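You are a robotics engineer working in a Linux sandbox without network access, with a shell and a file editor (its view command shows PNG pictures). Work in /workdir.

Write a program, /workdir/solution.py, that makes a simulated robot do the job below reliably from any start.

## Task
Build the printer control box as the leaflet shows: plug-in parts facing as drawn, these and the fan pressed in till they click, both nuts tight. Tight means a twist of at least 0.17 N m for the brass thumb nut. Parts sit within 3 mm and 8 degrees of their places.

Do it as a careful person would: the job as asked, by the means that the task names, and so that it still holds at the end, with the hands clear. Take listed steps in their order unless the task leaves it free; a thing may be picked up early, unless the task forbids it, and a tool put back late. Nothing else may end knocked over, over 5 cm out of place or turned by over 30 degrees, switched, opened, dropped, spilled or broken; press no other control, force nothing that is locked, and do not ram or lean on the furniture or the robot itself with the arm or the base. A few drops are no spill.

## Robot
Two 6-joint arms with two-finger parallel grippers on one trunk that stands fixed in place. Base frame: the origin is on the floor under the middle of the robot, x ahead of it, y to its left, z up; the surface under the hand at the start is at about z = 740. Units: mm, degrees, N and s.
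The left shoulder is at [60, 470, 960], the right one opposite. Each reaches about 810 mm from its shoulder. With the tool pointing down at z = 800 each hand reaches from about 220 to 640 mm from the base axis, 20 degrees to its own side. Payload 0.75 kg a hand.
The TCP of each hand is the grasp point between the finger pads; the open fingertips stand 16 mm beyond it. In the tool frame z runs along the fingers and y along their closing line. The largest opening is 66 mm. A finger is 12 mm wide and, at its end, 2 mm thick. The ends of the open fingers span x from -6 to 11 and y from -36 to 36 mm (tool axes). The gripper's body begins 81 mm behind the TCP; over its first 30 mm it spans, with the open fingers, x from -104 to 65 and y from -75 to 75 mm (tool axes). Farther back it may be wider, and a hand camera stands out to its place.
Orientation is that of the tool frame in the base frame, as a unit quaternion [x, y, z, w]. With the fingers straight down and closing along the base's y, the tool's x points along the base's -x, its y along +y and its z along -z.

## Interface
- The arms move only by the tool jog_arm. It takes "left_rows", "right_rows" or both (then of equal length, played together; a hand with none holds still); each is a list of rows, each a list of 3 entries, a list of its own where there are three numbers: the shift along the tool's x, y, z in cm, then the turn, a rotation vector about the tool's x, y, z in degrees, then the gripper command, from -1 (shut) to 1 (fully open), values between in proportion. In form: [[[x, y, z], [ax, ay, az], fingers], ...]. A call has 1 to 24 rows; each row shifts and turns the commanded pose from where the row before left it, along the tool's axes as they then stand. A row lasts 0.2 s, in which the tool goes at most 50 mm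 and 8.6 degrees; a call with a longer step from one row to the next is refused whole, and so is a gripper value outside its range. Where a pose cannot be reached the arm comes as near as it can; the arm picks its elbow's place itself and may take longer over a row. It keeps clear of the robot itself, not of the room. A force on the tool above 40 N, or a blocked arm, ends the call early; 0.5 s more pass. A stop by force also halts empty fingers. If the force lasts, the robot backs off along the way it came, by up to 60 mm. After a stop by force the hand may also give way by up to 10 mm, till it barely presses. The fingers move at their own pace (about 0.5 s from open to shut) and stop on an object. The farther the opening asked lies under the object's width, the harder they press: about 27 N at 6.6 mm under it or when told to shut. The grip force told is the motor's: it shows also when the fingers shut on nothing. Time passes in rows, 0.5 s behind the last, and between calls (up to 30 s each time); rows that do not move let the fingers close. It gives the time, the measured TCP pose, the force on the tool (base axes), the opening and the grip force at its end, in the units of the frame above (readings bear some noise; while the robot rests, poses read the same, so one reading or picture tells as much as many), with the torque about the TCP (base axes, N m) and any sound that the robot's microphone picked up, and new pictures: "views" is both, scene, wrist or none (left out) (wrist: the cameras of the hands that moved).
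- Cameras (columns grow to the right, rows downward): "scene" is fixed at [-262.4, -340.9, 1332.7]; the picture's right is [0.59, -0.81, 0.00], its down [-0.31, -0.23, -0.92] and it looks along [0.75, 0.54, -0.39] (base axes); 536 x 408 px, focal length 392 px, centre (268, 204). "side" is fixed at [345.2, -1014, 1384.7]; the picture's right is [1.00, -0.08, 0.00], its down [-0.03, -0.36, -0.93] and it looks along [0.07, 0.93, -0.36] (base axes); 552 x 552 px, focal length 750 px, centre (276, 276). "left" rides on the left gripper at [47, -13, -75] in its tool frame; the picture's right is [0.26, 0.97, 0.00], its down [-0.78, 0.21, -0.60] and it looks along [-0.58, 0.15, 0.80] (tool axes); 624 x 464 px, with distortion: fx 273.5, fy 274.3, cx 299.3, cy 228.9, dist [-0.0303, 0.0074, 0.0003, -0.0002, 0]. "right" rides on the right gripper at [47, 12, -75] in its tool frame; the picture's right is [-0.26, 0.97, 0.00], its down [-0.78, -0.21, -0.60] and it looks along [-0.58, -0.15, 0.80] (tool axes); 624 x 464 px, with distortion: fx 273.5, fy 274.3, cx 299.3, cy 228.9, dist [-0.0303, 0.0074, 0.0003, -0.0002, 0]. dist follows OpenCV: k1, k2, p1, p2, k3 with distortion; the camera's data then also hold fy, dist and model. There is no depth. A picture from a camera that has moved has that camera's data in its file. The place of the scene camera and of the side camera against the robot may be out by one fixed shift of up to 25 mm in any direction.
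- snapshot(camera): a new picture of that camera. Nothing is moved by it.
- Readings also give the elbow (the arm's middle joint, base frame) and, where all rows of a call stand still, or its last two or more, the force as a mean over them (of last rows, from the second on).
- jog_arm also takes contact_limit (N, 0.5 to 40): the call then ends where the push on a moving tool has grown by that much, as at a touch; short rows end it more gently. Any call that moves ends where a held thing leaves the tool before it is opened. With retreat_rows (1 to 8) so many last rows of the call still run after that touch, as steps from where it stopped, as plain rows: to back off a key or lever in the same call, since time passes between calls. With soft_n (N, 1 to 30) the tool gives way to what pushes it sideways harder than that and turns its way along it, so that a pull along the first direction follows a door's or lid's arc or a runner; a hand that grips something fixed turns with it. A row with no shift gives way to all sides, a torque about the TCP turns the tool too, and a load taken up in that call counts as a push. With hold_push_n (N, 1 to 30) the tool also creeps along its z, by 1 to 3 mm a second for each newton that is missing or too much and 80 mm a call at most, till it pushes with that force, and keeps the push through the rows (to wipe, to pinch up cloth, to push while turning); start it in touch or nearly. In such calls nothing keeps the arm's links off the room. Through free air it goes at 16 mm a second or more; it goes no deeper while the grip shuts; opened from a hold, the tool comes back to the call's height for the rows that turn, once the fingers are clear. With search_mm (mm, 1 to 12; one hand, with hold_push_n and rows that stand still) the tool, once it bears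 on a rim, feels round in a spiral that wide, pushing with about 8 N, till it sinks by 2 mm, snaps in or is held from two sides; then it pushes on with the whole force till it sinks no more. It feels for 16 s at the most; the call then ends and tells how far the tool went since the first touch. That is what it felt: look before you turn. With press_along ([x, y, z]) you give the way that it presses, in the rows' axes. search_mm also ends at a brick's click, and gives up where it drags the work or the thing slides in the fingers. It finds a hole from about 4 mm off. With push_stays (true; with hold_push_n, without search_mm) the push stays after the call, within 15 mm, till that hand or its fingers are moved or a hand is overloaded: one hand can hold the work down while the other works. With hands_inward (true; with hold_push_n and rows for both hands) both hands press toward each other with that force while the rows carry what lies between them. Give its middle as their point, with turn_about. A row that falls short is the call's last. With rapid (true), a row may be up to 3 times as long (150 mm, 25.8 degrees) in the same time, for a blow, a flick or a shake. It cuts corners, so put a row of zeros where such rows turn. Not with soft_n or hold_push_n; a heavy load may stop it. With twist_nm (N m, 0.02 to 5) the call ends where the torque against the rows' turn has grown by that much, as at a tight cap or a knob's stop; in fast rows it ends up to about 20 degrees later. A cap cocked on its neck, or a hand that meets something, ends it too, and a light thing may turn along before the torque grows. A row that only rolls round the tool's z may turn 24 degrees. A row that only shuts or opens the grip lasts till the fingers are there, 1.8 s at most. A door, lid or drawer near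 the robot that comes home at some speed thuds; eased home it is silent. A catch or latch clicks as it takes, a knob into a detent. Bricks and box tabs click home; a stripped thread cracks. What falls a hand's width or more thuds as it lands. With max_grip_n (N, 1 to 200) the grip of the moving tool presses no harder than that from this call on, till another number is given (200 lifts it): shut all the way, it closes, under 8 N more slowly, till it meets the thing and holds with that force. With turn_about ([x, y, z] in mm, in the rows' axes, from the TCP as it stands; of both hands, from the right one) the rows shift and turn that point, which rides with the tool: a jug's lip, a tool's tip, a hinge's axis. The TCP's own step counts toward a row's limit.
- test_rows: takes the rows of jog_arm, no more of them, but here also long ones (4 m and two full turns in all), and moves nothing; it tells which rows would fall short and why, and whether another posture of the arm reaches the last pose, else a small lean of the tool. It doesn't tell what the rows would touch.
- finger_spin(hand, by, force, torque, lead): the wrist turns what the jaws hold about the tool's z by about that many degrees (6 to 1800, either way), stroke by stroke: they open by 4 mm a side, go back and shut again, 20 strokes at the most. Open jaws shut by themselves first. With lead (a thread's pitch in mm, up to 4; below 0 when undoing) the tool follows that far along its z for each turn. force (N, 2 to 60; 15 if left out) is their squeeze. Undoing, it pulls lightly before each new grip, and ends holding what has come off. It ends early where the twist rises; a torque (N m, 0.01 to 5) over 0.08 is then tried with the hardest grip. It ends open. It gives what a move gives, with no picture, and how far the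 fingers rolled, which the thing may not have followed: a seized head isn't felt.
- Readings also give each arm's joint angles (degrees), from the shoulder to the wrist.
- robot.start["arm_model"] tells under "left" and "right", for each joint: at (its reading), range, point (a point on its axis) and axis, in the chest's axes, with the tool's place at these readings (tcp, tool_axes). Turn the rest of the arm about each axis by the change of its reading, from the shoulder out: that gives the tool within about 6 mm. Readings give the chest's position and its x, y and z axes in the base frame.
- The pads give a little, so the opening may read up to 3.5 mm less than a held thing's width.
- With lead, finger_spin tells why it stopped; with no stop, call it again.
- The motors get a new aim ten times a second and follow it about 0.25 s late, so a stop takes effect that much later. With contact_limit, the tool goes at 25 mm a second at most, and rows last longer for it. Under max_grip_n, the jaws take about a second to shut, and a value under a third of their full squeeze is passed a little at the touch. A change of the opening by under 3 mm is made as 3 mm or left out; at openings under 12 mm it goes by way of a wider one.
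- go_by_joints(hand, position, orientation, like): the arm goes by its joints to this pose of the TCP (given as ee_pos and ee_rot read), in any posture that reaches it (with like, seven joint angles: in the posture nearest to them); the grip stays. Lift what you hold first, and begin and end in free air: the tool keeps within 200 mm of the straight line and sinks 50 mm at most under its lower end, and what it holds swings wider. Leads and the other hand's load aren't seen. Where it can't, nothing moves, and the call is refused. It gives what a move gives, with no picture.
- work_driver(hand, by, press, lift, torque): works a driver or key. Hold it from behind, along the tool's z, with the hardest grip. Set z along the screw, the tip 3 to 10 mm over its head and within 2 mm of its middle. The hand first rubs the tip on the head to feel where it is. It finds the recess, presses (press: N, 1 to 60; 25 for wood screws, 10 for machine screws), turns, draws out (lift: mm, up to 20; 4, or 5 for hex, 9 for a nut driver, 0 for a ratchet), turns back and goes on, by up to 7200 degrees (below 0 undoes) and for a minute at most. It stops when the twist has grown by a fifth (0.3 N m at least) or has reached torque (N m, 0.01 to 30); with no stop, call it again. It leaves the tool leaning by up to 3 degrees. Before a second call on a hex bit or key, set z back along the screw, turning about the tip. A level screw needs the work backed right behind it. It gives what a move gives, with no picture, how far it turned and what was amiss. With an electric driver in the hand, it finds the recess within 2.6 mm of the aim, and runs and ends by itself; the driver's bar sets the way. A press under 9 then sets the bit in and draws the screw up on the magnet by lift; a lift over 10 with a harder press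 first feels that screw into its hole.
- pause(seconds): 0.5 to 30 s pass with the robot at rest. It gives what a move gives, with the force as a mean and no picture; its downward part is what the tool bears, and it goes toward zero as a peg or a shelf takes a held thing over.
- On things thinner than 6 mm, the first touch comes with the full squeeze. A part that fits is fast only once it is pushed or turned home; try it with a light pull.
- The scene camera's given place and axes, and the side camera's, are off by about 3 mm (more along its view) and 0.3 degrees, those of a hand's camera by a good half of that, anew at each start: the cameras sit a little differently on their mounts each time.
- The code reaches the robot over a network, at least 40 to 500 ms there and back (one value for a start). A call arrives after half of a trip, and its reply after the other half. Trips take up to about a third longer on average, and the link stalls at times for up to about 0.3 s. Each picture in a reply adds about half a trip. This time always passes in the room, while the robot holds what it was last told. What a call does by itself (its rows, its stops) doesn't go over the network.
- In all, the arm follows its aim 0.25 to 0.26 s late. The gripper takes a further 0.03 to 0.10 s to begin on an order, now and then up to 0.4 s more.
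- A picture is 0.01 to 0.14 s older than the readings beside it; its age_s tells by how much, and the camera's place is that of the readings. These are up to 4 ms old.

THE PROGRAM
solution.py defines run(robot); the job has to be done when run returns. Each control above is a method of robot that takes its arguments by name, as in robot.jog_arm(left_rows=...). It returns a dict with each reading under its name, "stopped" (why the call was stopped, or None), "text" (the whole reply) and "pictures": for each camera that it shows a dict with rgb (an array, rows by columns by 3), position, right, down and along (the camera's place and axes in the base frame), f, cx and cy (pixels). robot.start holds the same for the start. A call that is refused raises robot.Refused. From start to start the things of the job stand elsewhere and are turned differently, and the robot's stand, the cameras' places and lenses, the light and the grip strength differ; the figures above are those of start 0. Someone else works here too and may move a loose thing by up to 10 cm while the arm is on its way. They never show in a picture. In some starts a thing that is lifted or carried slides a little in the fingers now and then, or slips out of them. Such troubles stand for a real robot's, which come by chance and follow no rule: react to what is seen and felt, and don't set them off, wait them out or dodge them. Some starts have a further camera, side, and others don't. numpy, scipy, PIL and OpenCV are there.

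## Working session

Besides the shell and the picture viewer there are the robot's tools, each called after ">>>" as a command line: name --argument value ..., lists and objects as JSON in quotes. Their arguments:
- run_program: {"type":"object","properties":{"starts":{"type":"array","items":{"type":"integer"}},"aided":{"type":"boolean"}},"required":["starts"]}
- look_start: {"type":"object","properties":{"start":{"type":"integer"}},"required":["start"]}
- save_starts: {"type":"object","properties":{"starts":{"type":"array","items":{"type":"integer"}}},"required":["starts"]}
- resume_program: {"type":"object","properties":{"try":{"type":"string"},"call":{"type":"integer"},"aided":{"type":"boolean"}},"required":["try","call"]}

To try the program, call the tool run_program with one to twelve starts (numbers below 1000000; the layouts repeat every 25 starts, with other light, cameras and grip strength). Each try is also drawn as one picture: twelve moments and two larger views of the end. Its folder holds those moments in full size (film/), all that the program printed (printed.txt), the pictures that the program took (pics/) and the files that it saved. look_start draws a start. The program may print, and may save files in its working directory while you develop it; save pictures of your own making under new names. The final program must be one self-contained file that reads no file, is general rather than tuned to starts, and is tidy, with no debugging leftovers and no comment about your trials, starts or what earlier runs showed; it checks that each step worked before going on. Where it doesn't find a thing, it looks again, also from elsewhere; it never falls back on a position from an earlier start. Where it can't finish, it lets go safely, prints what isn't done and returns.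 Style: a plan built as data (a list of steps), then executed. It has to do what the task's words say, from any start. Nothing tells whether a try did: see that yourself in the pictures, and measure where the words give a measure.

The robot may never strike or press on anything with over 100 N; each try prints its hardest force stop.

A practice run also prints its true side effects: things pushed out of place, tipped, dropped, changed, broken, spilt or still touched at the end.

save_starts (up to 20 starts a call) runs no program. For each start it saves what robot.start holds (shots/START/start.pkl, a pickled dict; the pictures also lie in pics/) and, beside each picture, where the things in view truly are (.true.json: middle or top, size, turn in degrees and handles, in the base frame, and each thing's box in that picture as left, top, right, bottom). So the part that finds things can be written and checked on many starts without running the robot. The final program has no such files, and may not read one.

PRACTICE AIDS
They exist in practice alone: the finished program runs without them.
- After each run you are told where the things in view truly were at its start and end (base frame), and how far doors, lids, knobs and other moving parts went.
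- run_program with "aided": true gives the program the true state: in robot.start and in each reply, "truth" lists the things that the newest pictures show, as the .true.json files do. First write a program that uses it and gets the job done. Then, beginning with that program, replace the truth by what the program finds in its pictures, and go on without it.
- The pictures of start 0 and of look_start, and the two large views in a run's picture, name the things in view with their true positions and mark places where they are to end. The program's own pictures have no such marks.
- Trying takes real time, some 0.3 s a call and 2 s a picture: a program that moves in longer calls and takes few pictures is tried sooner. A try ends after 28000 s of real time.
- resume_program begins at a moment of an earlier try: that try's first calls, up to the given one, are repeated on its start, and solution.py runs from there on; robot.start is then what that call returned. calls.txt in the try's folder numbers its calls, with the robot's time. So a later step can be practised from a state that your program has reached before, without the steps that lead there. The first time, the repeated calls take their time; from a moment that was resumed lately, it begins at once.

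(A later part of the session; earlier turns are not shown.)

```bash
cd /workdir; head -c 2500 runs/002_start0/printed.txt; ls runs/002_start0 runs/002_start0/*; cat runs/002_start0/calls.txt | cut -c1-200; python3 - <<'E'
import pickle,json,glob
for s in range(12):
    d=pickle.load(open(f'shots/{s}/start.pkl','rb'))
    T={}
    for f in sorted(glob.glob(f'shots/{s}/pics/*.true.json')):
        for t in json.load(open(f))['things']: T[t['name']]=t
    print(s,d['arm_model']['left']['point'][1],d['arm_model']['right']['point'][1],[(T[n]['centre'],T[n]['yaw'],T[n]['tilt']) if n in T else None for n in('control case','main board','case hood')], d['pictures']['left']['f'],d['pictures']['left']['cx'])
E
```

```text
left t 1.0 to [ 330  400 1000] err [-0.3 -0.9  6.2] rot [-0.11 -0.57 -0.11] F [0.3, -1.3, 3.5] J [14.8, -14.5, 0.0, 115.9, 0.0, 78.0, 14.6]
time: 1.0
left_ee_pos: [329.7, 399.1, 1006.2]
left_ee_rot: [0.001, 1.0, -0.001, 0.005]
left_wrist_force: [0.3, -1.3, 3.5]
left_ft_torque: [0.06, 0.14, 0.01]
left_opening: 66.1
left_finger_force: 0.1
left_joint angles: [14.8, -14.5, 0.0, 115.9, 0.0, 78.0, 14.6]
left_elbow: [43.0, 473.9, 1264.9]
right_ee_pos: [353.5, -9.9, 974.8]
right_ee_rot: [-0.001, 1.0, -0.005, -0.004]
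right_wrist_force: [-2.4, -2.9, -1.9]
right_ft_torque: [0.11, -0.04, 0.01]
right_opening: 66.1
right_finger_force: 0.1
right_joint angles: [57.5, 43.9, 0.0, 38.5, 0.1, 98.4, 57.3]
right_elbow: [194.8, -258.0, 1134.8]
left joints allow a turn about the tool's z of: [190.0, -160.0]
chest position: [-0.0, -0.1, 960.0]
chest axes: [[1.0, 0.0, 0.0], [0.0, 1.0, 0.0], [0.0, 0.0, 1.0]]
right hand would fall short: row 4, 5, 6, 7, 8, 9, 10, 11 (row 4: the arm is stretched; short by 6.0 mm and 2.0 degrees; no clear posture reaches the last pose from here)
right t 2.6 to [520 150 960] err [-111.3 -107.8   11.3] rot [-1.000e-02  5.351e+01 -1.700e-01] F [1.0, 2.5, 1.2] J [63.1, 58.5, 0.0, 15.2, -23.5, 93.5, 59.1]
time: 2.6
left_ee_pos: [330.1, 399.6, 1005.0]
left_ee_rot: [0.001, 1.0, -0.001, 0.004]
left_wrist_force: [-0.1, -0.7, 2.8]
left_ft_torque: [0.1, 0.2, 0.01]
left_opening: 66.1
left_finger_force: 0.1
left_joint angles: [14.6, -14.3, 0.0, 116.0, 0.0, 77.8, 14.4]
left_elbow: [44.1, 474.1, 1265.1]
right_ee_pos: [408.7, 42.2, 971.3]
right_ee_rot: [0.001, 0.973, -0.001, 0.229]
right_wrist_force: [1.0, 2.5, 1.2]
right_ft_torque: [-0.18, 0.18, -0.06]
right_opening: 66.1
right_finger_force: 0.0
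right_joint angles: [63.1, 58.5, 0.0, 15.2, -23.5, 93.5, 59.1]
right_elbow: [190.0, -213.9, 1066.1]
right hand out of reach, approached as far as the arm can: row 4 (row 4: the arm is stretched; short by 8.0 mm and 2.0 degrees)
right joints allow a turn about the tool's z of: [110.0, -230.0]
chest position: [-0.0, -0.1, 960.0]
chest axes: [[1.0, 0.0, 0.0], [0.0, 1.0, 0.0], [0.0, 0.0, 1.0]] dict_keys(['stopped', 'text', 'time', 'left_ee_pos', 'left_ee_rot', 'left_wrist_force', 'left_ft_torque', 'left_opening', 'left_finger_force', 'left_joint angles', 'left_elbow', 'right_ee_pos', 'right_ee_rot', 'right_wrist_force', 'right_ft_torque', 'right_opening', 'right_finger_force', 'right_joint angles', 'right_elbow', 'right hand out of reach, approached as far as the arm can', "rightruns/002_start0/calls.txt
runs/002_start0/film.png
runs/002_start0/printed.txt
runs/002_start0/solution.py

runs/002_start0:
calls.txt
film
film.png
pics
printed.txt
solution.py

runs/002_start0/film:
00_0s.png
01_0s.png
02_3s.png
03_3s.png
04_3s.png
05_3s.png
06_8s.png
07_8s.png
08_8s.png
09_8s.png
10_12s.png
11_12s.png

runs/002_start0/pics:
000_left.json
000_left.png
000_right.json
000_right.png
000_scene.json
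000_scene.png
000_side.json
000_side.png
003_right.json
003_right.png
003_scene.json
003_scene.png
004_right.json
004_right.png
005_right.json
005_right.png
006_right.json
006_right.png
007_right.json
007_right.png
009_right.json
009_right.png
010_right.json
010_right.png
011_right.json
011_right.png
012_right.json
012_right.png
013_right.json
013_right.png
1 1.0 s jog_arm
2 1.0 s test_rows
3 2.6 s jog_arm
4 4.3 s jog_arm
5 5.3 s jog_arm
6 6.3 s jog_arm
7 7.9 s jog_arm
8 8.9 s jog_arm
9 9.9 s jog_arm
10 10.7 s jog_arm
11 11.4 s jog_arm
12 12.2 s jog_arm
0 [60.0, 470.0, 0.0] [60.0, -470.0, 0.0] [([458.0, 160.0, 769.0], -90.0, 0), ([474.0, 407.0, 767.0], -100.0, 0), ([473.0, -165.0, 769.0], -109.0, 0)] 273.5 299.3
1 [60.0, 470.0, 0.0] [60.0, -470.0, 0.0] [([508.0, 60.0, 769.0], -90.0, 0), ([548.0, 258.0, 766.0], -95.0, 6), ([528.0, -155.0, 769.0], -85.0, 0)] 273.5 299.3
2 [60.0, 470.0, 0.0] [60.0, -470.0, 0.0] [([558.0, 60.0, 769.0], -90.0, 0), ([575.0, 394.0, 766.0], -140.0, 6), ([588.0, -201.0, 769.0], -97.0, 0)] 273.5 299.3
3 [60.0, 470.0, 0.0] [60.0, -470.0, 0.0] [None, ([574.0, 355.0, 767.0], 91.0, 6), ([564.0, -195.0, 769.0], -90.0, 0)] 273.5 299.3
4 [60.0, 470.0, 0.0] [60.0, -470.0, 0.0] [([458.0, 110.0, 769.0], -90.0, 0), ([490.0, 388.0, 767.0], -81.0, 0), ([474.0, -156.0, 769.0], -98.0, 0)] 273.5 299.3
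5 [60.0, 470.0, 0.0] [60.0, -470.0, 0.0] [([558.0, 60.0, 769.0], -90.0, 0), ([598.0, 312.0, 767.0], -84.0, 0), ([564.0, -195.0, 769.0], -90.0, 0)] 273.5 299.3
6 [60.0, 470.0, 0.0] [60.0, -470.0, 0.0] [([558.0, 110.0, 769.0], -90.0, 0), ([589.0, 350.0, 767.0], -97.0, 0), ([564.0, -145.0, 769.0], -90.0, 0)] 273.5 299.3
7 [60.0, 470.0, 0.0] [60.0, -470.0, 0.0] [None, ([523.0, 305.0, 767.0], -92.0, 0), ([535.0, -189.0, 769.0], -87.0, 0)] 273.5 299.3
8 [60.0, 470.0, 0.0] [60.0, -470.0, 0.0] [([508.0, 60.0, 769.0], -90.0, 0), ([539.0, 322.0, 767.0], -95.0, 0), ([537.0, -198.0, 769.0], -91.0, 0)] 273.5 299.3
9 [60.0, 470.0, 0.0] [60.0, -470.0, 0.0] [None, ([535.0, 442.0, 764.0], 116.0, 6), ([514.0, -145.0, 769.0], -90.0, 0)] 273.5 299.3
10 [60.0, 470.0, 0.0] [60.0, -470.0, 0.0] [([458.0, 60.0, 769.0], -90.0, 0), ([482.0, 299.0, 767.0], -89.0, 0), ([492.0, -205.0, 769.0], -90.0, 0)] 273.5 299.3
11 [60.0, 470.0, 0.0] [60.0, -470.0, 0.0] [None, ([570.0, 319.0, 767.0], -89.0, 0), ([589.0, -260.0, 769.0], 114.0, 4)] 273.5 299.3
```

View /workdir/runs/002_start0/film.png

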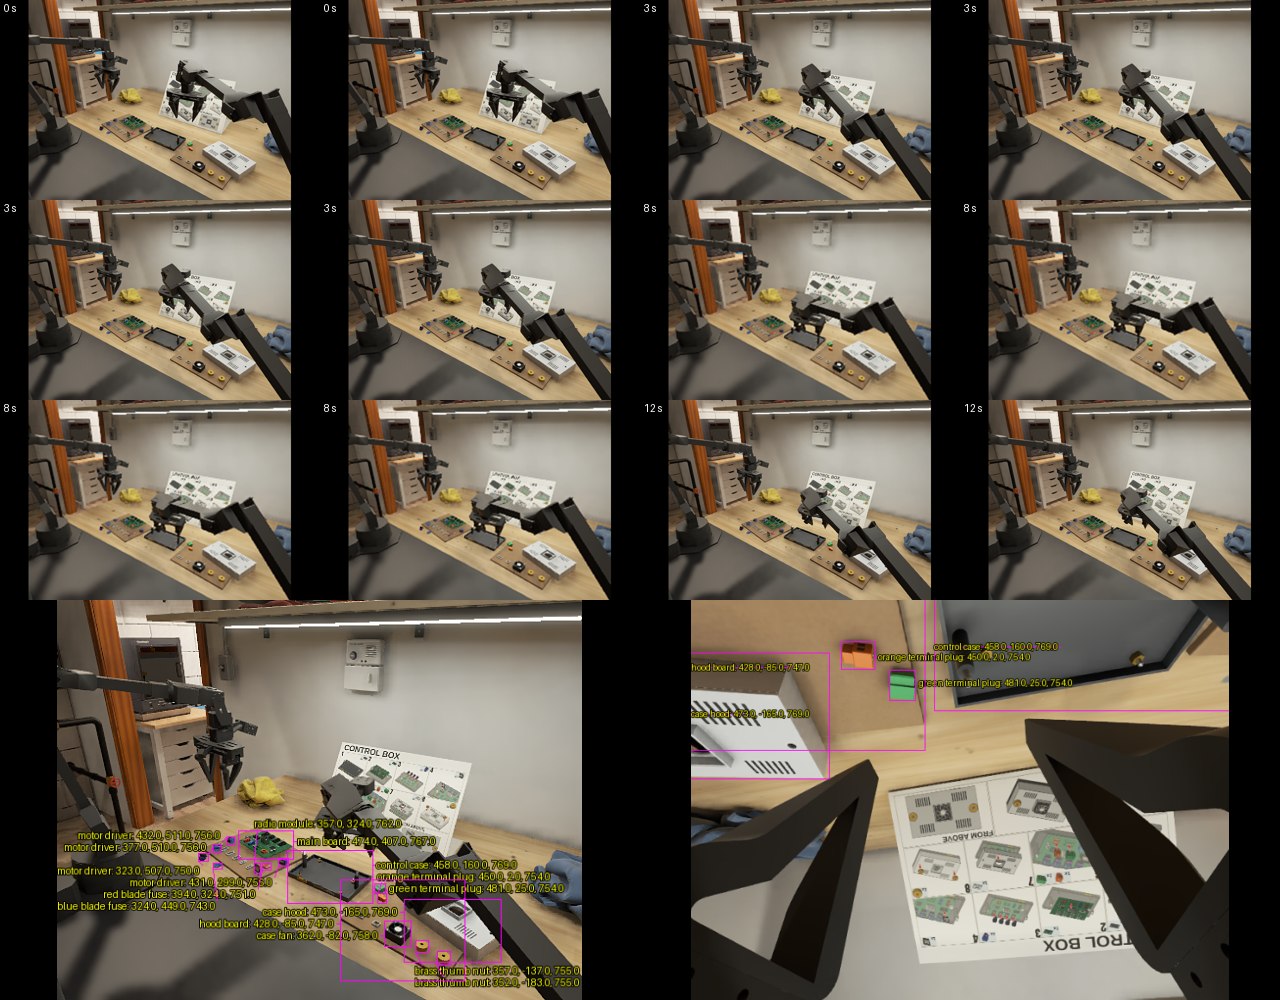

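```bash
cd /workdir
cat > exp/lib0.py <<'E'
import numpy as np, cv2, json, pickle
from scipy.spatial.transform import Rotation as Rot
DOWN=np.array([[-1.,0,0],[0,1,0],[0,0,-1]])
def rz(d): return Rot.from_euler('z',d,degrees=True).as_matrix()
def ry(d): return Rot.from_euler('y',d,degrees=True).as_matrix()
def rx(d): return Rot.from_euler('x',d,degrees=True).as_matrix()
SH={'left':np.array([60,470,960.]),'right':np.array([60,-470,960.])}
SG={'left':-1,'right':1}
def fk(h,q):
    s=SG[h]
    R=rz(s*q[0])@ry(q[1]); p=SH[h]+R@[59.55,0,300]
    R=R@ry(q[3]); p=p+R@[0,0,300]
    R=R@rz(s*q[4])@ry(q[5])@rz(s*q[6])
    return p+R@[0,0,199.7],R
CAM={'left':([47,-13,-75],[[.26,.97,0],[-.78,.21,-.6],[-.58,.15,.8]]),'right':([47,12,-75],[[-.26,.97,0],[-.78,-.21,-.6],[-.58,-.15,.8]])}
def camtool(h):
    p,M=CAM[h]; u,_,v=np.linalg.svd(np.array(M).T); return np.array(p,float),u@v
def reach(h,p,R): return np.linalg.norm(p-R@[0,0,199.7]-SH[h])
LOG=open('log.txt','w')
def log(*a): print(*a,file=LOG,flush=True)
class Bot:
    def __init__(s,robot):
        s.r=robot; s.last=robot.start; s.cmd={}; s.g={}; s.n=0
        for h in('left','right'):
            s.cmd[h]=s.pose(h); s.g[h]=float(np.clip(s.last[h+'_opening']/33-1,-1,1))
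    def pose(s,h): return np.array(s.last[h+'_ee_pos']),Rot.from_quat(s.last[h+'_ee_rot']).as_matrix()
    def rows(s,h,p,R,step=40,ang=8,frm=None):
        p0,R0=frm or s.cmd[h]; p=np.array(p,float)
        rv=Rot.from_matrix(R0.T@R).as_rotvec(degrees=True)
        n=int(max(1,np.ceil(np.linalg.norm(p-p0)/step),np.ceil(np.linalg.norm(rv)/ang)))
        out=[];Rc=R0
        for i in range(n):
            out.append([(Rc.T@(p-p0)/n/10).tolist(),(rv/n).tolist(),s.g[h]])
            Rc=Rc@Rot.from_rotvec(rv/n,degrees=True).as_matrix()
        return out
    def keep(s,tag=''):
        r=s.last
        if r.get('pictures'):
            d=dict(r); d['tag']=tag; d['cmd']=dict(s.cmd)
            pickle.dump(d,open(f'r{s.n:03d}.pkl','wb')); log('saved',s.n,tag); s.n+=1
    def grip(s,h,mm,**k):
        s.g[h]=float(np.clip(mm/33-1,-1,1))
        s.last=s.r.jog_arm(**{h+'_rows':[[[0,0,0],[0,0,0],s.g[h]]]*2},**k)
        log(h,'grip',mm,'->',s.last[h+'_opening'],s.last[h+'_finger_force']); s.keep()
    def move(s,h,p,R,step=40,ang=8,still=0,tag='',**k):
        p=np.array(p,float)
        if reach(h,p,R)>603: log('UNREACH',p,reach(h,p,R)); return
        rows=s.rows(h,p,R,step,ang)+[[[0,0,0],[0,0,0],s.g[h]]]*(still or (2 if 'views' in k else 0))
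        s.cmd[h]=(p,R)
        while rows:
            kk=dict(k)
            if len(rows)>24: kk.pop('views',None)
            s.last=s.r.jog_arm(**{h+'_rows':rows[:24]},**kk); rows=rows[24:]
            ex=[l for l in s.last['text'].split('\n') if not l.startswith(('left_','right_','time','chest')) and 'joints allow' not in l]
            if ex: log('  !!',ex)
            if s.last['stopped']: log('STOP',s.last['stopped']); s.cmd[h]=s.pose(h); break
        q,Q=s.pose(h)
        log(h,'t',s.last['time'],'to',np.round(p,1),'err',np.round(q-p,1),'rot',np.round(Rot.from_matrix(Q@R.T).as_rotvec(degrees=True),2),'F',s.last[h+'_wrist_force'],'J',s.last[h+'_joint angles'])
        s.keep(tag)
        return s.last
    def aim(s,h,target,dist,R,pix=(300,110),**k):
        pc,Rc=camtool(h)
        d=np.array([(pix[0]-299.3)/273.5,(pix[1]-228.9)/274.3,1]); d/=np.linalg.norm(d)
        return s.move(h,np.array(target)-R@(pc+Rc@d*dist),R,views='wrist',**k)
E
python3 - <<'E'
import os; os.chdir('/tmp')
exec(open('/workdir/exp/lib0.py').read())
for s in range(3):
    d=pickle.load(open(f'/workdir/shots/{s}/start.pkl','rb'))
    for h in SH:
        p,R=fk(h,d[h+'_joint angles']); Q=Rot.from_quat(d[h+'_ee_rot']).as_matrix()
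        c=d['pictures'][h]
        print(h,np.round(p-d[h+'_ee_pos'],1),np.round(Rot.from_matrix(R@Q.T).as_rotvec(degrees=True),2), np.round(Q.T@(c['position']-d[h+'_ee_pos']),2), np.round(Rot.from_matrix(Q.T@np.array([c['right'],c['down'],c['along']]).T).as_rotvec(degrees=True),2))
# leaflet corners from the side camera of start 0
d=pickle.load(open(f'/workdir/shots/0/start.pkl','rb'))
c=d['pictures']['side']
for u,v in((438,442),(375,305)):
    r=c['along']+c['right']*(u-c['cx'])/c['f']+c['down']*(v-c['cy'])/c['f']
    print(c['position']+r*(740-c['position'][2])/r[2])
E
```

```text
left [0.  0.3 0.1] [ 0.04 -0.03  0.  ] [ 46.78 -12.29 -75.38] [-31.19 -23.97  72.37]
right [-0.7  0.2  0.2] [0.07 0.06 0.1 ] [ 46.57  13.99 -75.1 ] [-25.77 -33.32 100.77]
left [-0.  -0.2 -0.2] [ 0.13  0.09 -0.09] [ 47.68 -12.69 -75.52] [-31.26 -23.89  72.45]
right [-0.1  0.1  0.7] [ 0.02 -0.1  -0.01] [ 48.53  12.19 -75.31] [-25.74 -33.48 100.81]
left [0.4 0.4 0.5] [ 0.09 -0.02 -0.  ] [ 46.91 -12.24 -75.62] [-31.31 -23.88  72.46]
right [0.1 0.  0.3] [-0.01  0.04 -0.01] [ 47.12  13.99 -75.19] [-25.71 -33.29 100.79]
[662.52955414 -75.25365598 740.        ]
[670.73756911 440.5471704  740.        ]
```

```bash
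cd /workdir; cat > exp/e1.py <<'E'
def run(robot):
    b=Bot(robot)
    b.move('right',[300,-250,1000],DOWN)
    h='left'
    b.move(h,[400,330,960],ry(-15)@DOWN)
    R=rz(-12)@ry(-35)@DOWN
    b.aim(h,[760,170,880],330,R,pix=(290,200))
    R=rz(-15)@ry(-50)@DOWN
    for y in (280,200,120,40):
        for x,z in ((700,790),(745,860),(790,930)):
            b.aim(h,[x,y,z],180,R,pix=(290,200))
    b.move(h,[450,330,920],ry(-15)@DOWN)
    for yaw in (0,-60,60):
        b.aim(h,[474,407,765],170,rz(yaw)@DOWN,pix=(290,120),tag='board')
    b.aim(h,[474,407,765],150,rz(-15)@ry(20)@DOWN,pix=(290,160),tag='board')
    b.aim(h,[390,324,750],150,rz(-15)@DOWN,pix=(290,120),tag='fuse')
    b.aim(h,[380,500,750],140,rz(-15)@DOWN,pix=(290,120),tag='drv')
    b.aim(h,[380,420,750],140,rz(-15)@DOWN,pix=(290,120),tag='nest')
    b.aim(h,[458,160,750],200,rz(-15)@DOWN,pix=(290,120),tag='case')
    b.move(h,[330,400,1000],DOWN)
    h='right'
    b.aim(h,[473,-165,790],200,rz(15)@DOWN,pix=(310,120),tag='hood')
    b.aim(h,[360,-120,760],140,rz(15)@DOWN,pix=(310,120),tag='fan')
    b.aim(h,[460,10,750],140,rz(15)@ry(-15)@DOWN,pix=(310,120),tag='plug')
E
cat exp/lib0.py exp/e1.py > solution.py
```

```text
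(no output)
```

>>> run_program --starts '[0]' --aided true

```text
start 0: the program ran to its end; ended at 54 s after 27 calls; force stops 1, the hardest at 46 N; side effects: none; picture: runs/003_start0/film.png
truly, at the start (base frame, mm): main board middle [474.0, 407.0, 767.0], turned -100.0 degrees; case hood middle [473.0, -165.0, 769.0], turned -109.0 degrees; motor driver middle [432.0, 511.0, 756.0], turned -63.0 degrees; motor driver middle [377.0, 510.0, 756.0], turned -111.0 degrees; motor driver middle [323.0, 507.0, 750.0], turned -168.0 degrees; motor driver middle [431.0, 299.0, 756.0], turned -3.0 degrees; red blade fuse middle [394.0, 324.0, 751.0], turned -92.0 degrees; blue blade fuse middle [324.0, 449.0, 743.0], turned -165.0 degrees; green terminal plug middle [481.0, 25.0, 754.0], turned 69.0 degrees; orange terminal plug middle [450.0, 2.0, 754.0], turned -110.0 degrees; radio module middle [357.0, 324.0, 762.0], turned -100.0 degrees; case fan middle [362.0, -82.0, 758.0], turned -95.0 degrees; brass thumb nut middle [357.0, -137.0, 755.0], turned -95.0 degrees; brass thumb nut middle [352.0, -183.0, 755.0], turned -95.0 degrees; hood board middle [428.0, -85.0, 747.0], turned -95.0 degrees; control case middle [458.0, 160.0, 769.0], turned -90.0 degrees
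truly, at the end (base frame, mm): main board middle [474.0, 407.0, 767.0], turned -100.0 degrees; case hood middle [473.0, -165.0, 769.0], turned -109.0 degrees; motor driver middle [432.0, 511.0, 756.0], turned -63.0 degrees; motor driver middle [377.0, 510.0, 756.0], turned -111.0 degrees; motor driver middle [323.0, 507.0, 750.0], turned -168.0 degrees; motor driver middle [431.0, 299.0, 756.0], turned -3.0 degrees; red blade fuse middle [394.0, 324.0, 751.0], turned -92.0 degrees; blue blade fuse middle [324.0, 449.0, 743.0], turned -165.0 degrees; green terminal plug middle [481.0, 25.0, 754.0], turned 69.0 degrees; orange terminal plug middle [450.0, 2.0, 754.0], turned -110.0 degrees; radio module middle [357.0, 324.0, 762.0], turned -100.0 degrees; case fan middle [362.0, -82.0, 758.0], turned -95.0 degrees; brass thumb nut middle [357.0, -137.0, 755.0], turned -95.0 degrees; brass thumb nut middle [352.0, -183.0, 755.0], turned -95.0 degrees; hood board middle [428.0, -85.0, 747.0], turned -95.0 degrees; control case middle [458.0, 160.0, 769.0], turned -90.0 degrees
```

```bash
cd /workdir; ls runs/003*; cut -c1-150 runs/003*/log.txt
```

```text
calls.txt
film
film.png
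log.txt
pics
printed.txt
r000.pkl
r001.pkl
r002.pkl
r003.pkl
r004.pkl
r005.pkl
r006.pkl
r007.pkl
r008.pkl
r009.pkl
r010.pkl
r011.pkl
r012.pkl
r013.pkl
r014.pkl
r015.pkl
r016.pkl
r017.pkl
r018.pkl
r019.pkl
r020.pkl
r021.pkl
r022.pkl
solution.py
right t 2.0 to [ 300. -250. 1000.] err [-0.3  3.  -3.8] rot [-0.11  0.46  0.11] F [5.4, 5.2, 1.5] J [42.8, -4.3, 0.0, 107.3, 0.3, 77.5, 42.6]
left t 3.4 to [400. 330. 960.] err [-4.6  3.4 -0.4] rot [0.34 0.75 0.04] F [-5.9, 3.6, -1.2] J [25.6, -4.0, 0.0, 115.6, -7.7, 55.9, 29.3]
left t 5.3 to [543.9 196.5 982.7] err [-1.7  2.7 -3.7] rot [0.26 0.47 0.27] F [-6.9, 4.2, 0.5] J [33.7, 19.7, 0.0, 85.5, -18.0, 43.8, 31.5]
saved 0 
left t 8.4 to [613.  298.7 808. ] err [ 2.  -0.6  7. ] rot [ 0.06 -0.29 -0.18] F [2.1, -0.3, 3.6] J [18.0, 36.6, 0.0, 101.3, -164.2, 8.5, 166.0]
saved 1 
  !! ["left hand out of reach, approached as far as the arm can: row 2 (row 2: the arm can't take that pose from this posture; short by 15.0 mm and 0.
left t 9.5 to [658.  298.7 878. ] err [-29.5   1.1 -51.6] rot [ 0.69  1.38 -0.5 ] F [-2.6, -2.6, -1.3] J [17.1, 36.6, 0.0, 97.0, -143.9, 2.4, 144.8]
saved 2 
  !! ["left hand out of reach, approached as far as the arm can: row 1 (row 1: the arm can't take that pose from this posture; short by 25.0 mm and 0.
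left t 10.2 to [703.  298.7 948. ] err [ -72.6    1.2 -119.9] rot [ 0.41  1.57 -0.38] F [-3.1, -1.5, -1.0] J [17.0, 36.6, 0.0, 96.4, -138.8, 1.7, 139.
saved 3 
  !! ['stops so far: 1, the hardest at 46 N', 'stopped in row 7 (left hand): the force on the tool passed its limit at 46 N (the readings are from aft
STOP stopped in row 7 (left hand): the force on the tool passed its limit at 46 N (the readings are from after the stop); the commanded pose is now th
left t 12.3 to [613.  218.7 808. ] err [-31.2  19.1 -53.3] rot [-1.94 -3.86  2.29] F [-6.3, 2.3, 4.3] J [28.1, 45.7, 0.0, 102.8, -150.5, 24.6, 162.6]
saved 4 
  !! ['stops so far: 1, the hardest at 46 N']
left t 14.4 to [658.  218.7 878. ] err [ -6.7   1.1 -22.7] rot [ 0.66  1.95 -0.28] F [-1.4, 1.4, -4.9] J [25.3, 40.8, 0.0, 81.1, -35.8, 13.0, 41.7]
saved 5 
  !! ['stops so far: 1, the hardest at 46 N']
left t 16.0 to [703.  218.7 948. ] err [-1.6 -2.2  4.1] rot [-0.28 -0.1  -0.21] F [-13.7, 5.7, -0.6] J [23.3, 41.8, 0.0, 60.6, -13.0, 28.4, 16.8]
saved 6 
  !! ['stops so far: 1, the hardest at 46 N']
left t 18.0 to [613.  138.7 808. ] err [ 3.9 -0.5 11.3] rot [-0.53 -0.94  0.1 ] F [0.9, -1.3, 2.8] J [35.6, 46.6, 0.0, 79.8, -75.1, 16.3, 87.9]
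saved 7 
  !! ['stops so far: 1, the hardest at 46 N']
left t 19.6 to [658.  138.7 878. ] err [-2.  -1.7  2.2] rot [-0.03 -0.23 -0.21] F [-9.5, 6.6, 1.1] J [33.2, 46.4, 0.0, 66.2, -37.2, 22.9, 46.6]
saved 8 
  !! ['stops so far: 1, the hardest at 46 N']
left t 21.1 to [703.  138.7 948. ] err [-4.4 -3.7  2.4] rot [-0.19 -0.21 -0.16] F [-15.9, 9.9, -2.4] J [31.0, 52.0, 0.0, 41.8, -19.4, 38.8, 25.7]
saved 9 
  !! ['stops so far: 1, the hardest at 46 N']
left t 23.1 to [613.   58.7 808. ] err [ 3.5  0.1 10. ] rot [-0.31 -0.87  0.19] F [2.1, -2.7, 2.0] J [42.4, 56.1, 0.0, 60.3, -54.3, 26.3, 69.6]
saved 10 
  !! ['stops so far: 1, the hardest at 46 N']
left t 24.7 to [658.   58.7 878. ] err [-3.  -2.2  2.1] rot [ 0.02 -0.24 -0.06] F [-13.7, 12.5, 0.4] J [39.9, 58.9, 0.0, 41.7, -32.8, 36.5, 43.7]
saved 11 
UNREACH [702.95012465  58.73042076 947.95821305] 629.9846906806421
  !! ['stops so far: 1, the hardest at 46 N']
left t 27.1 to [450. 330. 920.] err [ 2.1 -3.5 -5.8] rot [ 0.03  0.07 -0.23] F [8.8, -2.3, -1.8] J [22.9, 8.7, 0.0, 109.2, -7.6, 48.6, 27.0]
  !! ['stops so far: 1, the hardest at 46 N']
left t 28.7 to [476.9 414.2 854.1] err [-3.  -2.5  2.7] rot [-0.34 -0.46 -0.46] F [-9.6, 1.0, -0.6] J [7.9, 21.2, 0.0, 101.4, 0.3, 57.1, 7.3]
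saved 12 board
  !! ['stops so far: 1, the hardest at 46 N']
left t 31.3 to [481.7 408.1 854.1] err [-1.1 -0.5  2.8] rot [-0.33 -0.34  0.25] F [-9.2, 1.2, 1.3] J [8.3, 22.4, 0.0, 99.5, 0.3, 57.8, -51.7]
saved 13 board
  !! ['stops so far: 1, the hardest at 46 N']
left t 35.3 to [469.2 413.1 854.1] err [-0.6 -2.7 -8.6] rot [-0.22  1.06 -0.41] F [9.6, -1.6, -2.9] J [8.0, 22.3, 0.0, 102.1, 0.6, 56.6, 67.2]
saved 14 board
  !! ['stops so far: 1, the hardest at 46 N']
left t 38.2 to [486.6 407.  828. ] err [-0.8 -0.7  3.1] rot [-0.25 -0.7   0.21] F [-11.0, 1.6, 0.7] J [9.3, 37.9, 0.0, 80.0, -1.8, 81.3, -5.0]
saved 15 board
  !! ['stops so far: 1, the hardest at 46 N']
left t 39.9 to [399.8 329.5 819.8] err [ 0.8  2.7 -6.6] rot [ 0.23  0.89 -0.29] F [8.1, -2.2, -3.3] J [22.0, 19.5, 0.0, 114.9, 0.2, 46.6, 6.5]
saved 16 fuse
  !! ['stops so far: 1, the hardest at 46 N']
left t 41.8 to [392.4 505.2 810.1] err [ 1.3 -2.9 -4.4] rot [-0.72  0.67 -0.4 ] F [7.5, -0.1, -2.2] J [-5.9, 16.2, 0.0, 122.7, 0.9, 41.9, -22.0]
saved 17 drv
  !! ['stops so far: 1, the hardest at 46 N']
left t 43.2 to [392.4 425.2 810.1] err [-1.6  1.9 -5.2] rot [-0.46  0.87 -0.17] F [1.2, 0.2, -3.2] J [7.1, 16.1, 0.0, 123.1, 0.8, 41.6, -8.8]
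saved 18 nest
  !! ['stops so far: 1, the hardest at 46 N']
left t 45.6 to [454.8 167.2 868. ] err [-0.5  2.3  3.1] rot [-0.17 -0.44 -0.29] F [-8.4, 7.1, -0.8] J [37.4, 33.2, 0.0, 77.8, -0.2, 68.6, 22.2]
saved 19 case
  !! ['stops so far: 1, the hardest at 46 N']
left t 47.8 to [ 330.  400. 1000.] err [ 1.  -1.8 -2.2] rot [-0.23 -0.23 -0.23] F [6.7, -3.0, 2.2] J [14.7, -13.6, 0.0, 116.7, 0.2, 76.7, 14.3]
  !! ['stops so far: 1, the hardest at 46 N']
right t 50.0 to [ 469.6 -172.2  908. ] err [-4.2  1.7 -2. ] rot [-0.06  0.45 -0.07] F [-9.7, -6.9, -0.7] J [36.3, 33.3, 0.0, 70.7, 0.3, 76.4, 21.4]
saved 20 hood
  !! ['stops so far: 1, the hardest at 46 N']
right t 51.8 to [ 372.2 -124.9  820.1] err [-0.8 -0.7 -3.9] rot [-0.54  0.62  0.06] F [3.6, 2.5, 1.2] J [47.8, 33.3, 0.0, 89.4, 0.2, 58.1, 32.7]
saved 21 fan
  !! ['stops so far: 1, the hardest at 46 N']
right t 53.6 to [456.8   1.  810.8] err [-0.7 -1.8 -4.1] rot [-0.31  0.6  -0.08] F [-9.4, -12.5, 0.8] J [52.7, 56.9, 0.0, 47.3, -9.7, 64.8, 40.9]
saved 22 plug
```

```bash
cd /workdir; cat > mont.py <<'E'
import sys,cv2,pickle,glob,numpy as np
# mont.py run cols scale rot180(0/1) ids...   -> v/a.png
a=sys.argv; run=glob.glob(f'runs/{a[1]}*')[0]; cols=int(a[2]); s=float(a[3]); rot=int(a[4])
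ims=[]
for i in a[5:]:
    d=pickle.load(open(f'{run}/r{int(i):03d}.pkl','rb'))
    p=[v for k,v in d['pictures'].items() if k in('left','right')][0]
    im=p['rgb'][:,:,::-1].copy()
    if rot: im=cv2.rotate(im,cv2.ROTATE_180)
    im=cv2.resize(im,None,fx=s,fy=s,interpolation=cv2.INTER_CUBIC if s>1 else cv2.INTER_AREA)
    cv2.putText(im,i,(5,20),0,.7,(0,0,255),2); ims.append(im)
while len(ims)%cols: ims.append(ims[0]*0)
cv2.imwrite('v/a.png',np.vstack([np.hstack(ims[i:i+cols]) for i in range(0,len(ims),cols)]))
E
python3 mont.py 003 3 1 1 0 5 6 7 8 9 10 11 1
```

```text
(no output)
```

View /workdir/v/a.png

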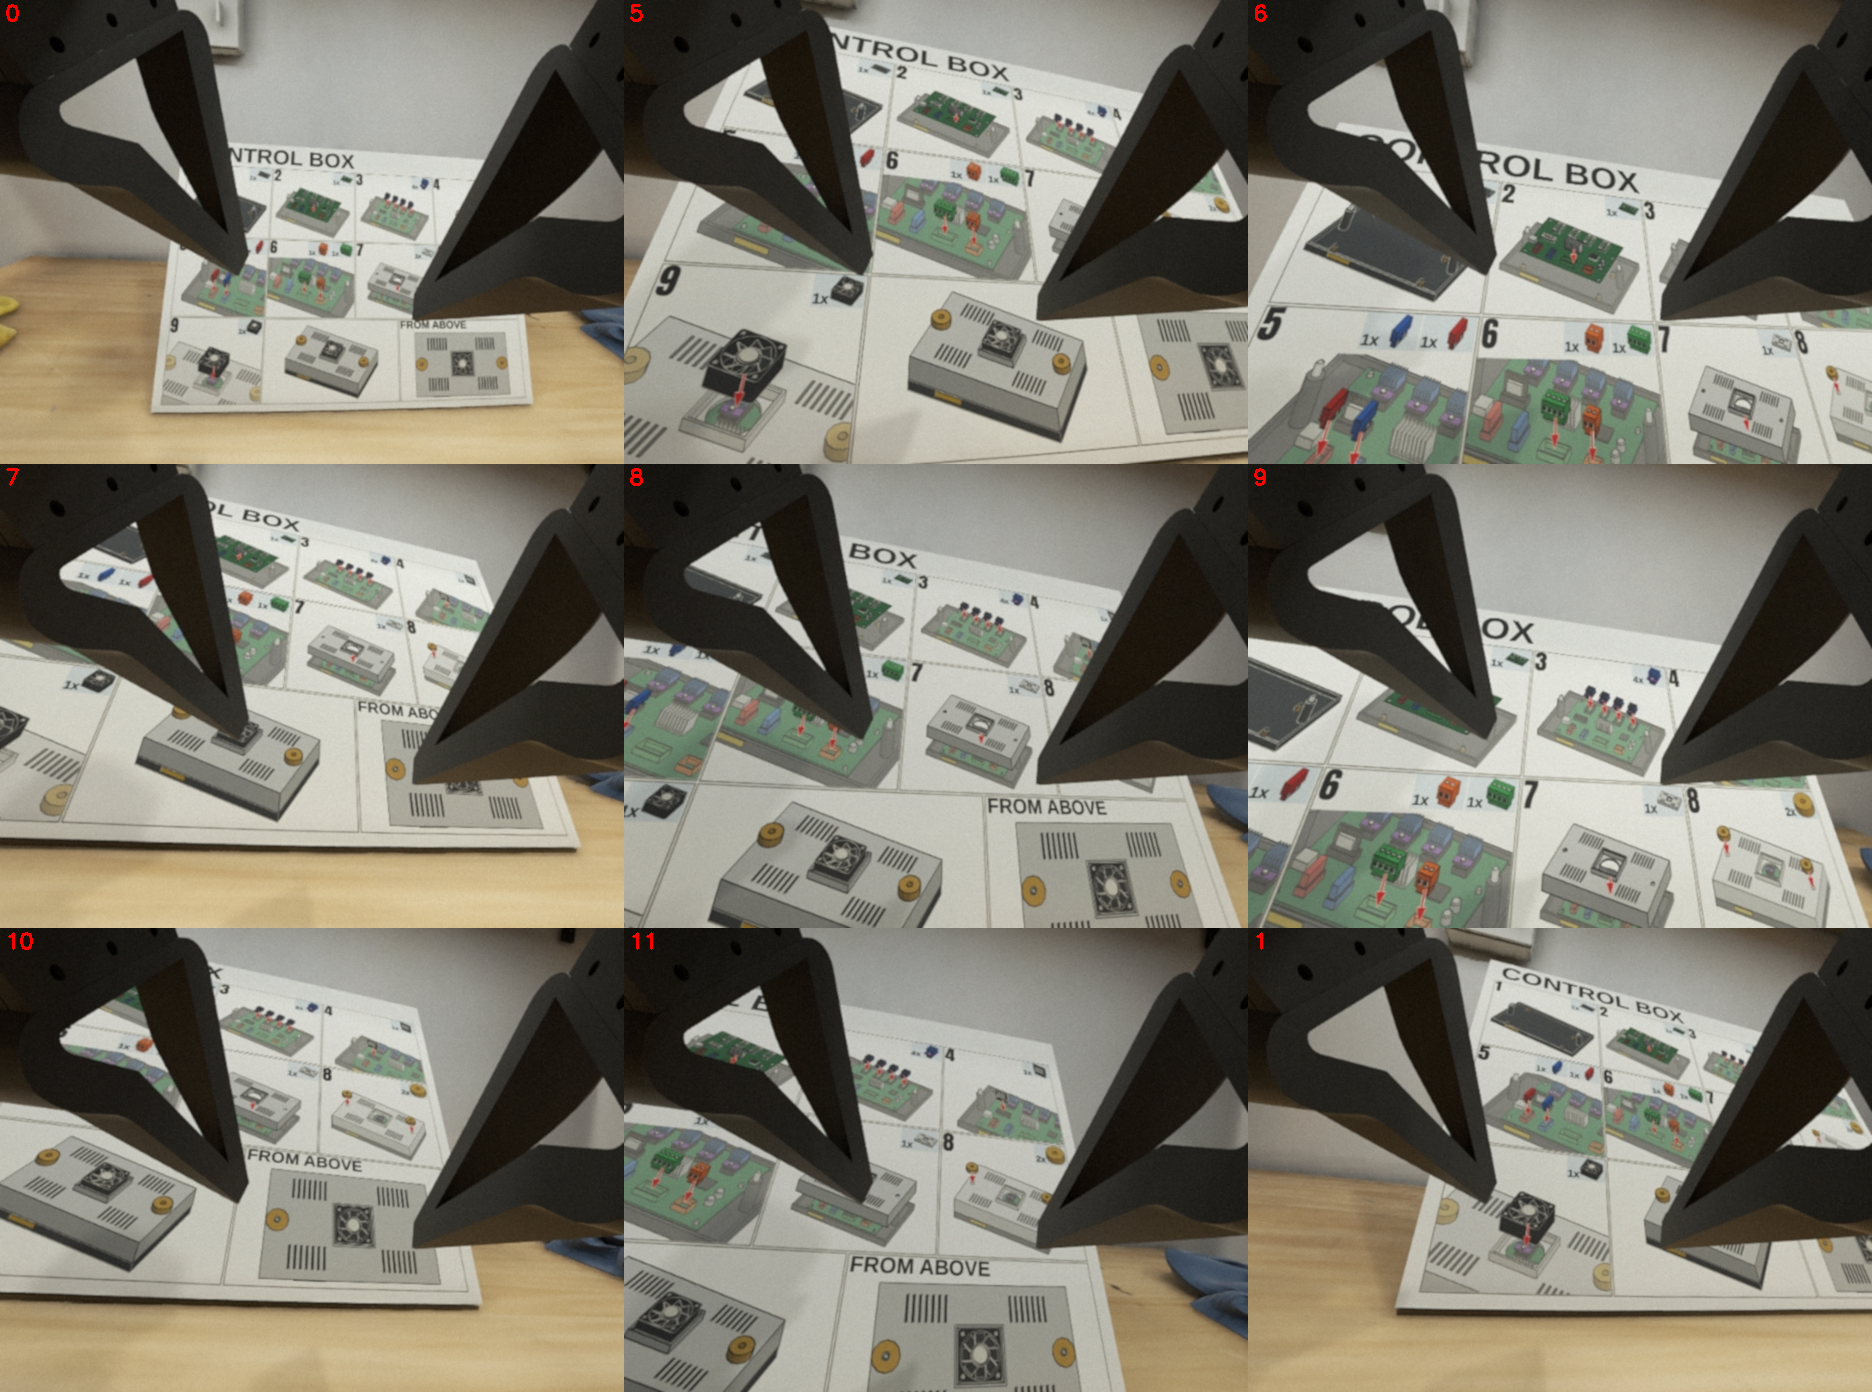

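```bash
cd /workdir; python3 mont.py 003 3 1 1 12 15 16 17 18 19 20 21 22
```

```text
(no output)
```

View /workdir/v/a.png

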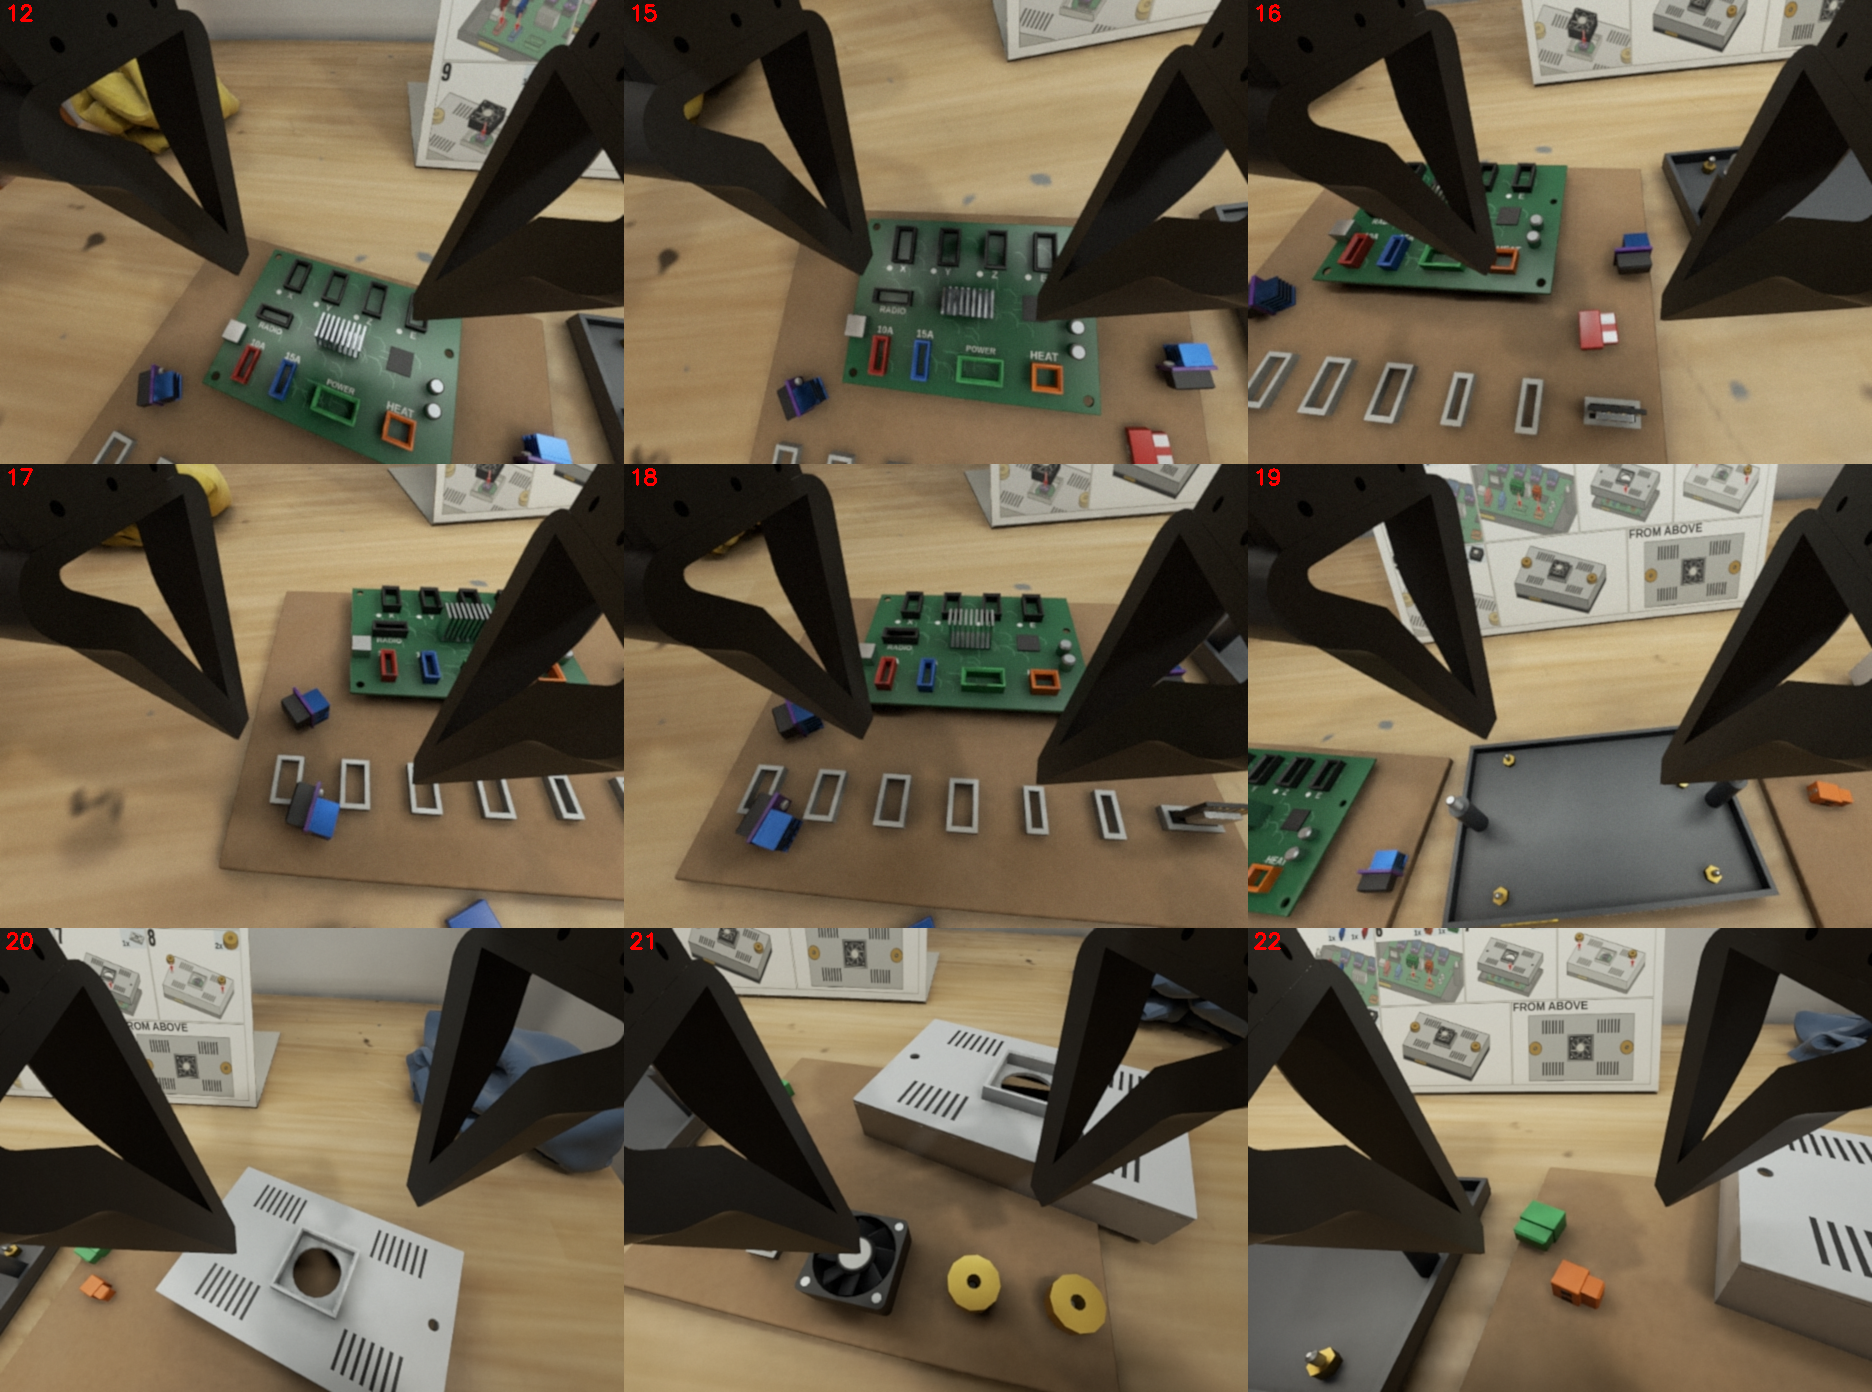

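```bash
cd /workdir
python3 - <<'E'
import cv2,numpy as np
rows=[]
for h,boxes in(('left',[(170,125),(355,175)]),('right',[(170,170),(365,120)])):
  for x,y in boxes:
    rows.append(np.hstack([cv2.resize(cv2.imread(f'shots/{s}/pics/000_{h}.png')[y:y+56,x:x+56],None,fx=2.5,fy=2.5,interpolation=cv2.INTER_CUBIC) for s in range(10)]))
cv2.imwrite('v/a.png',np.vstack(rows))
E
```

```text
(no output)
```

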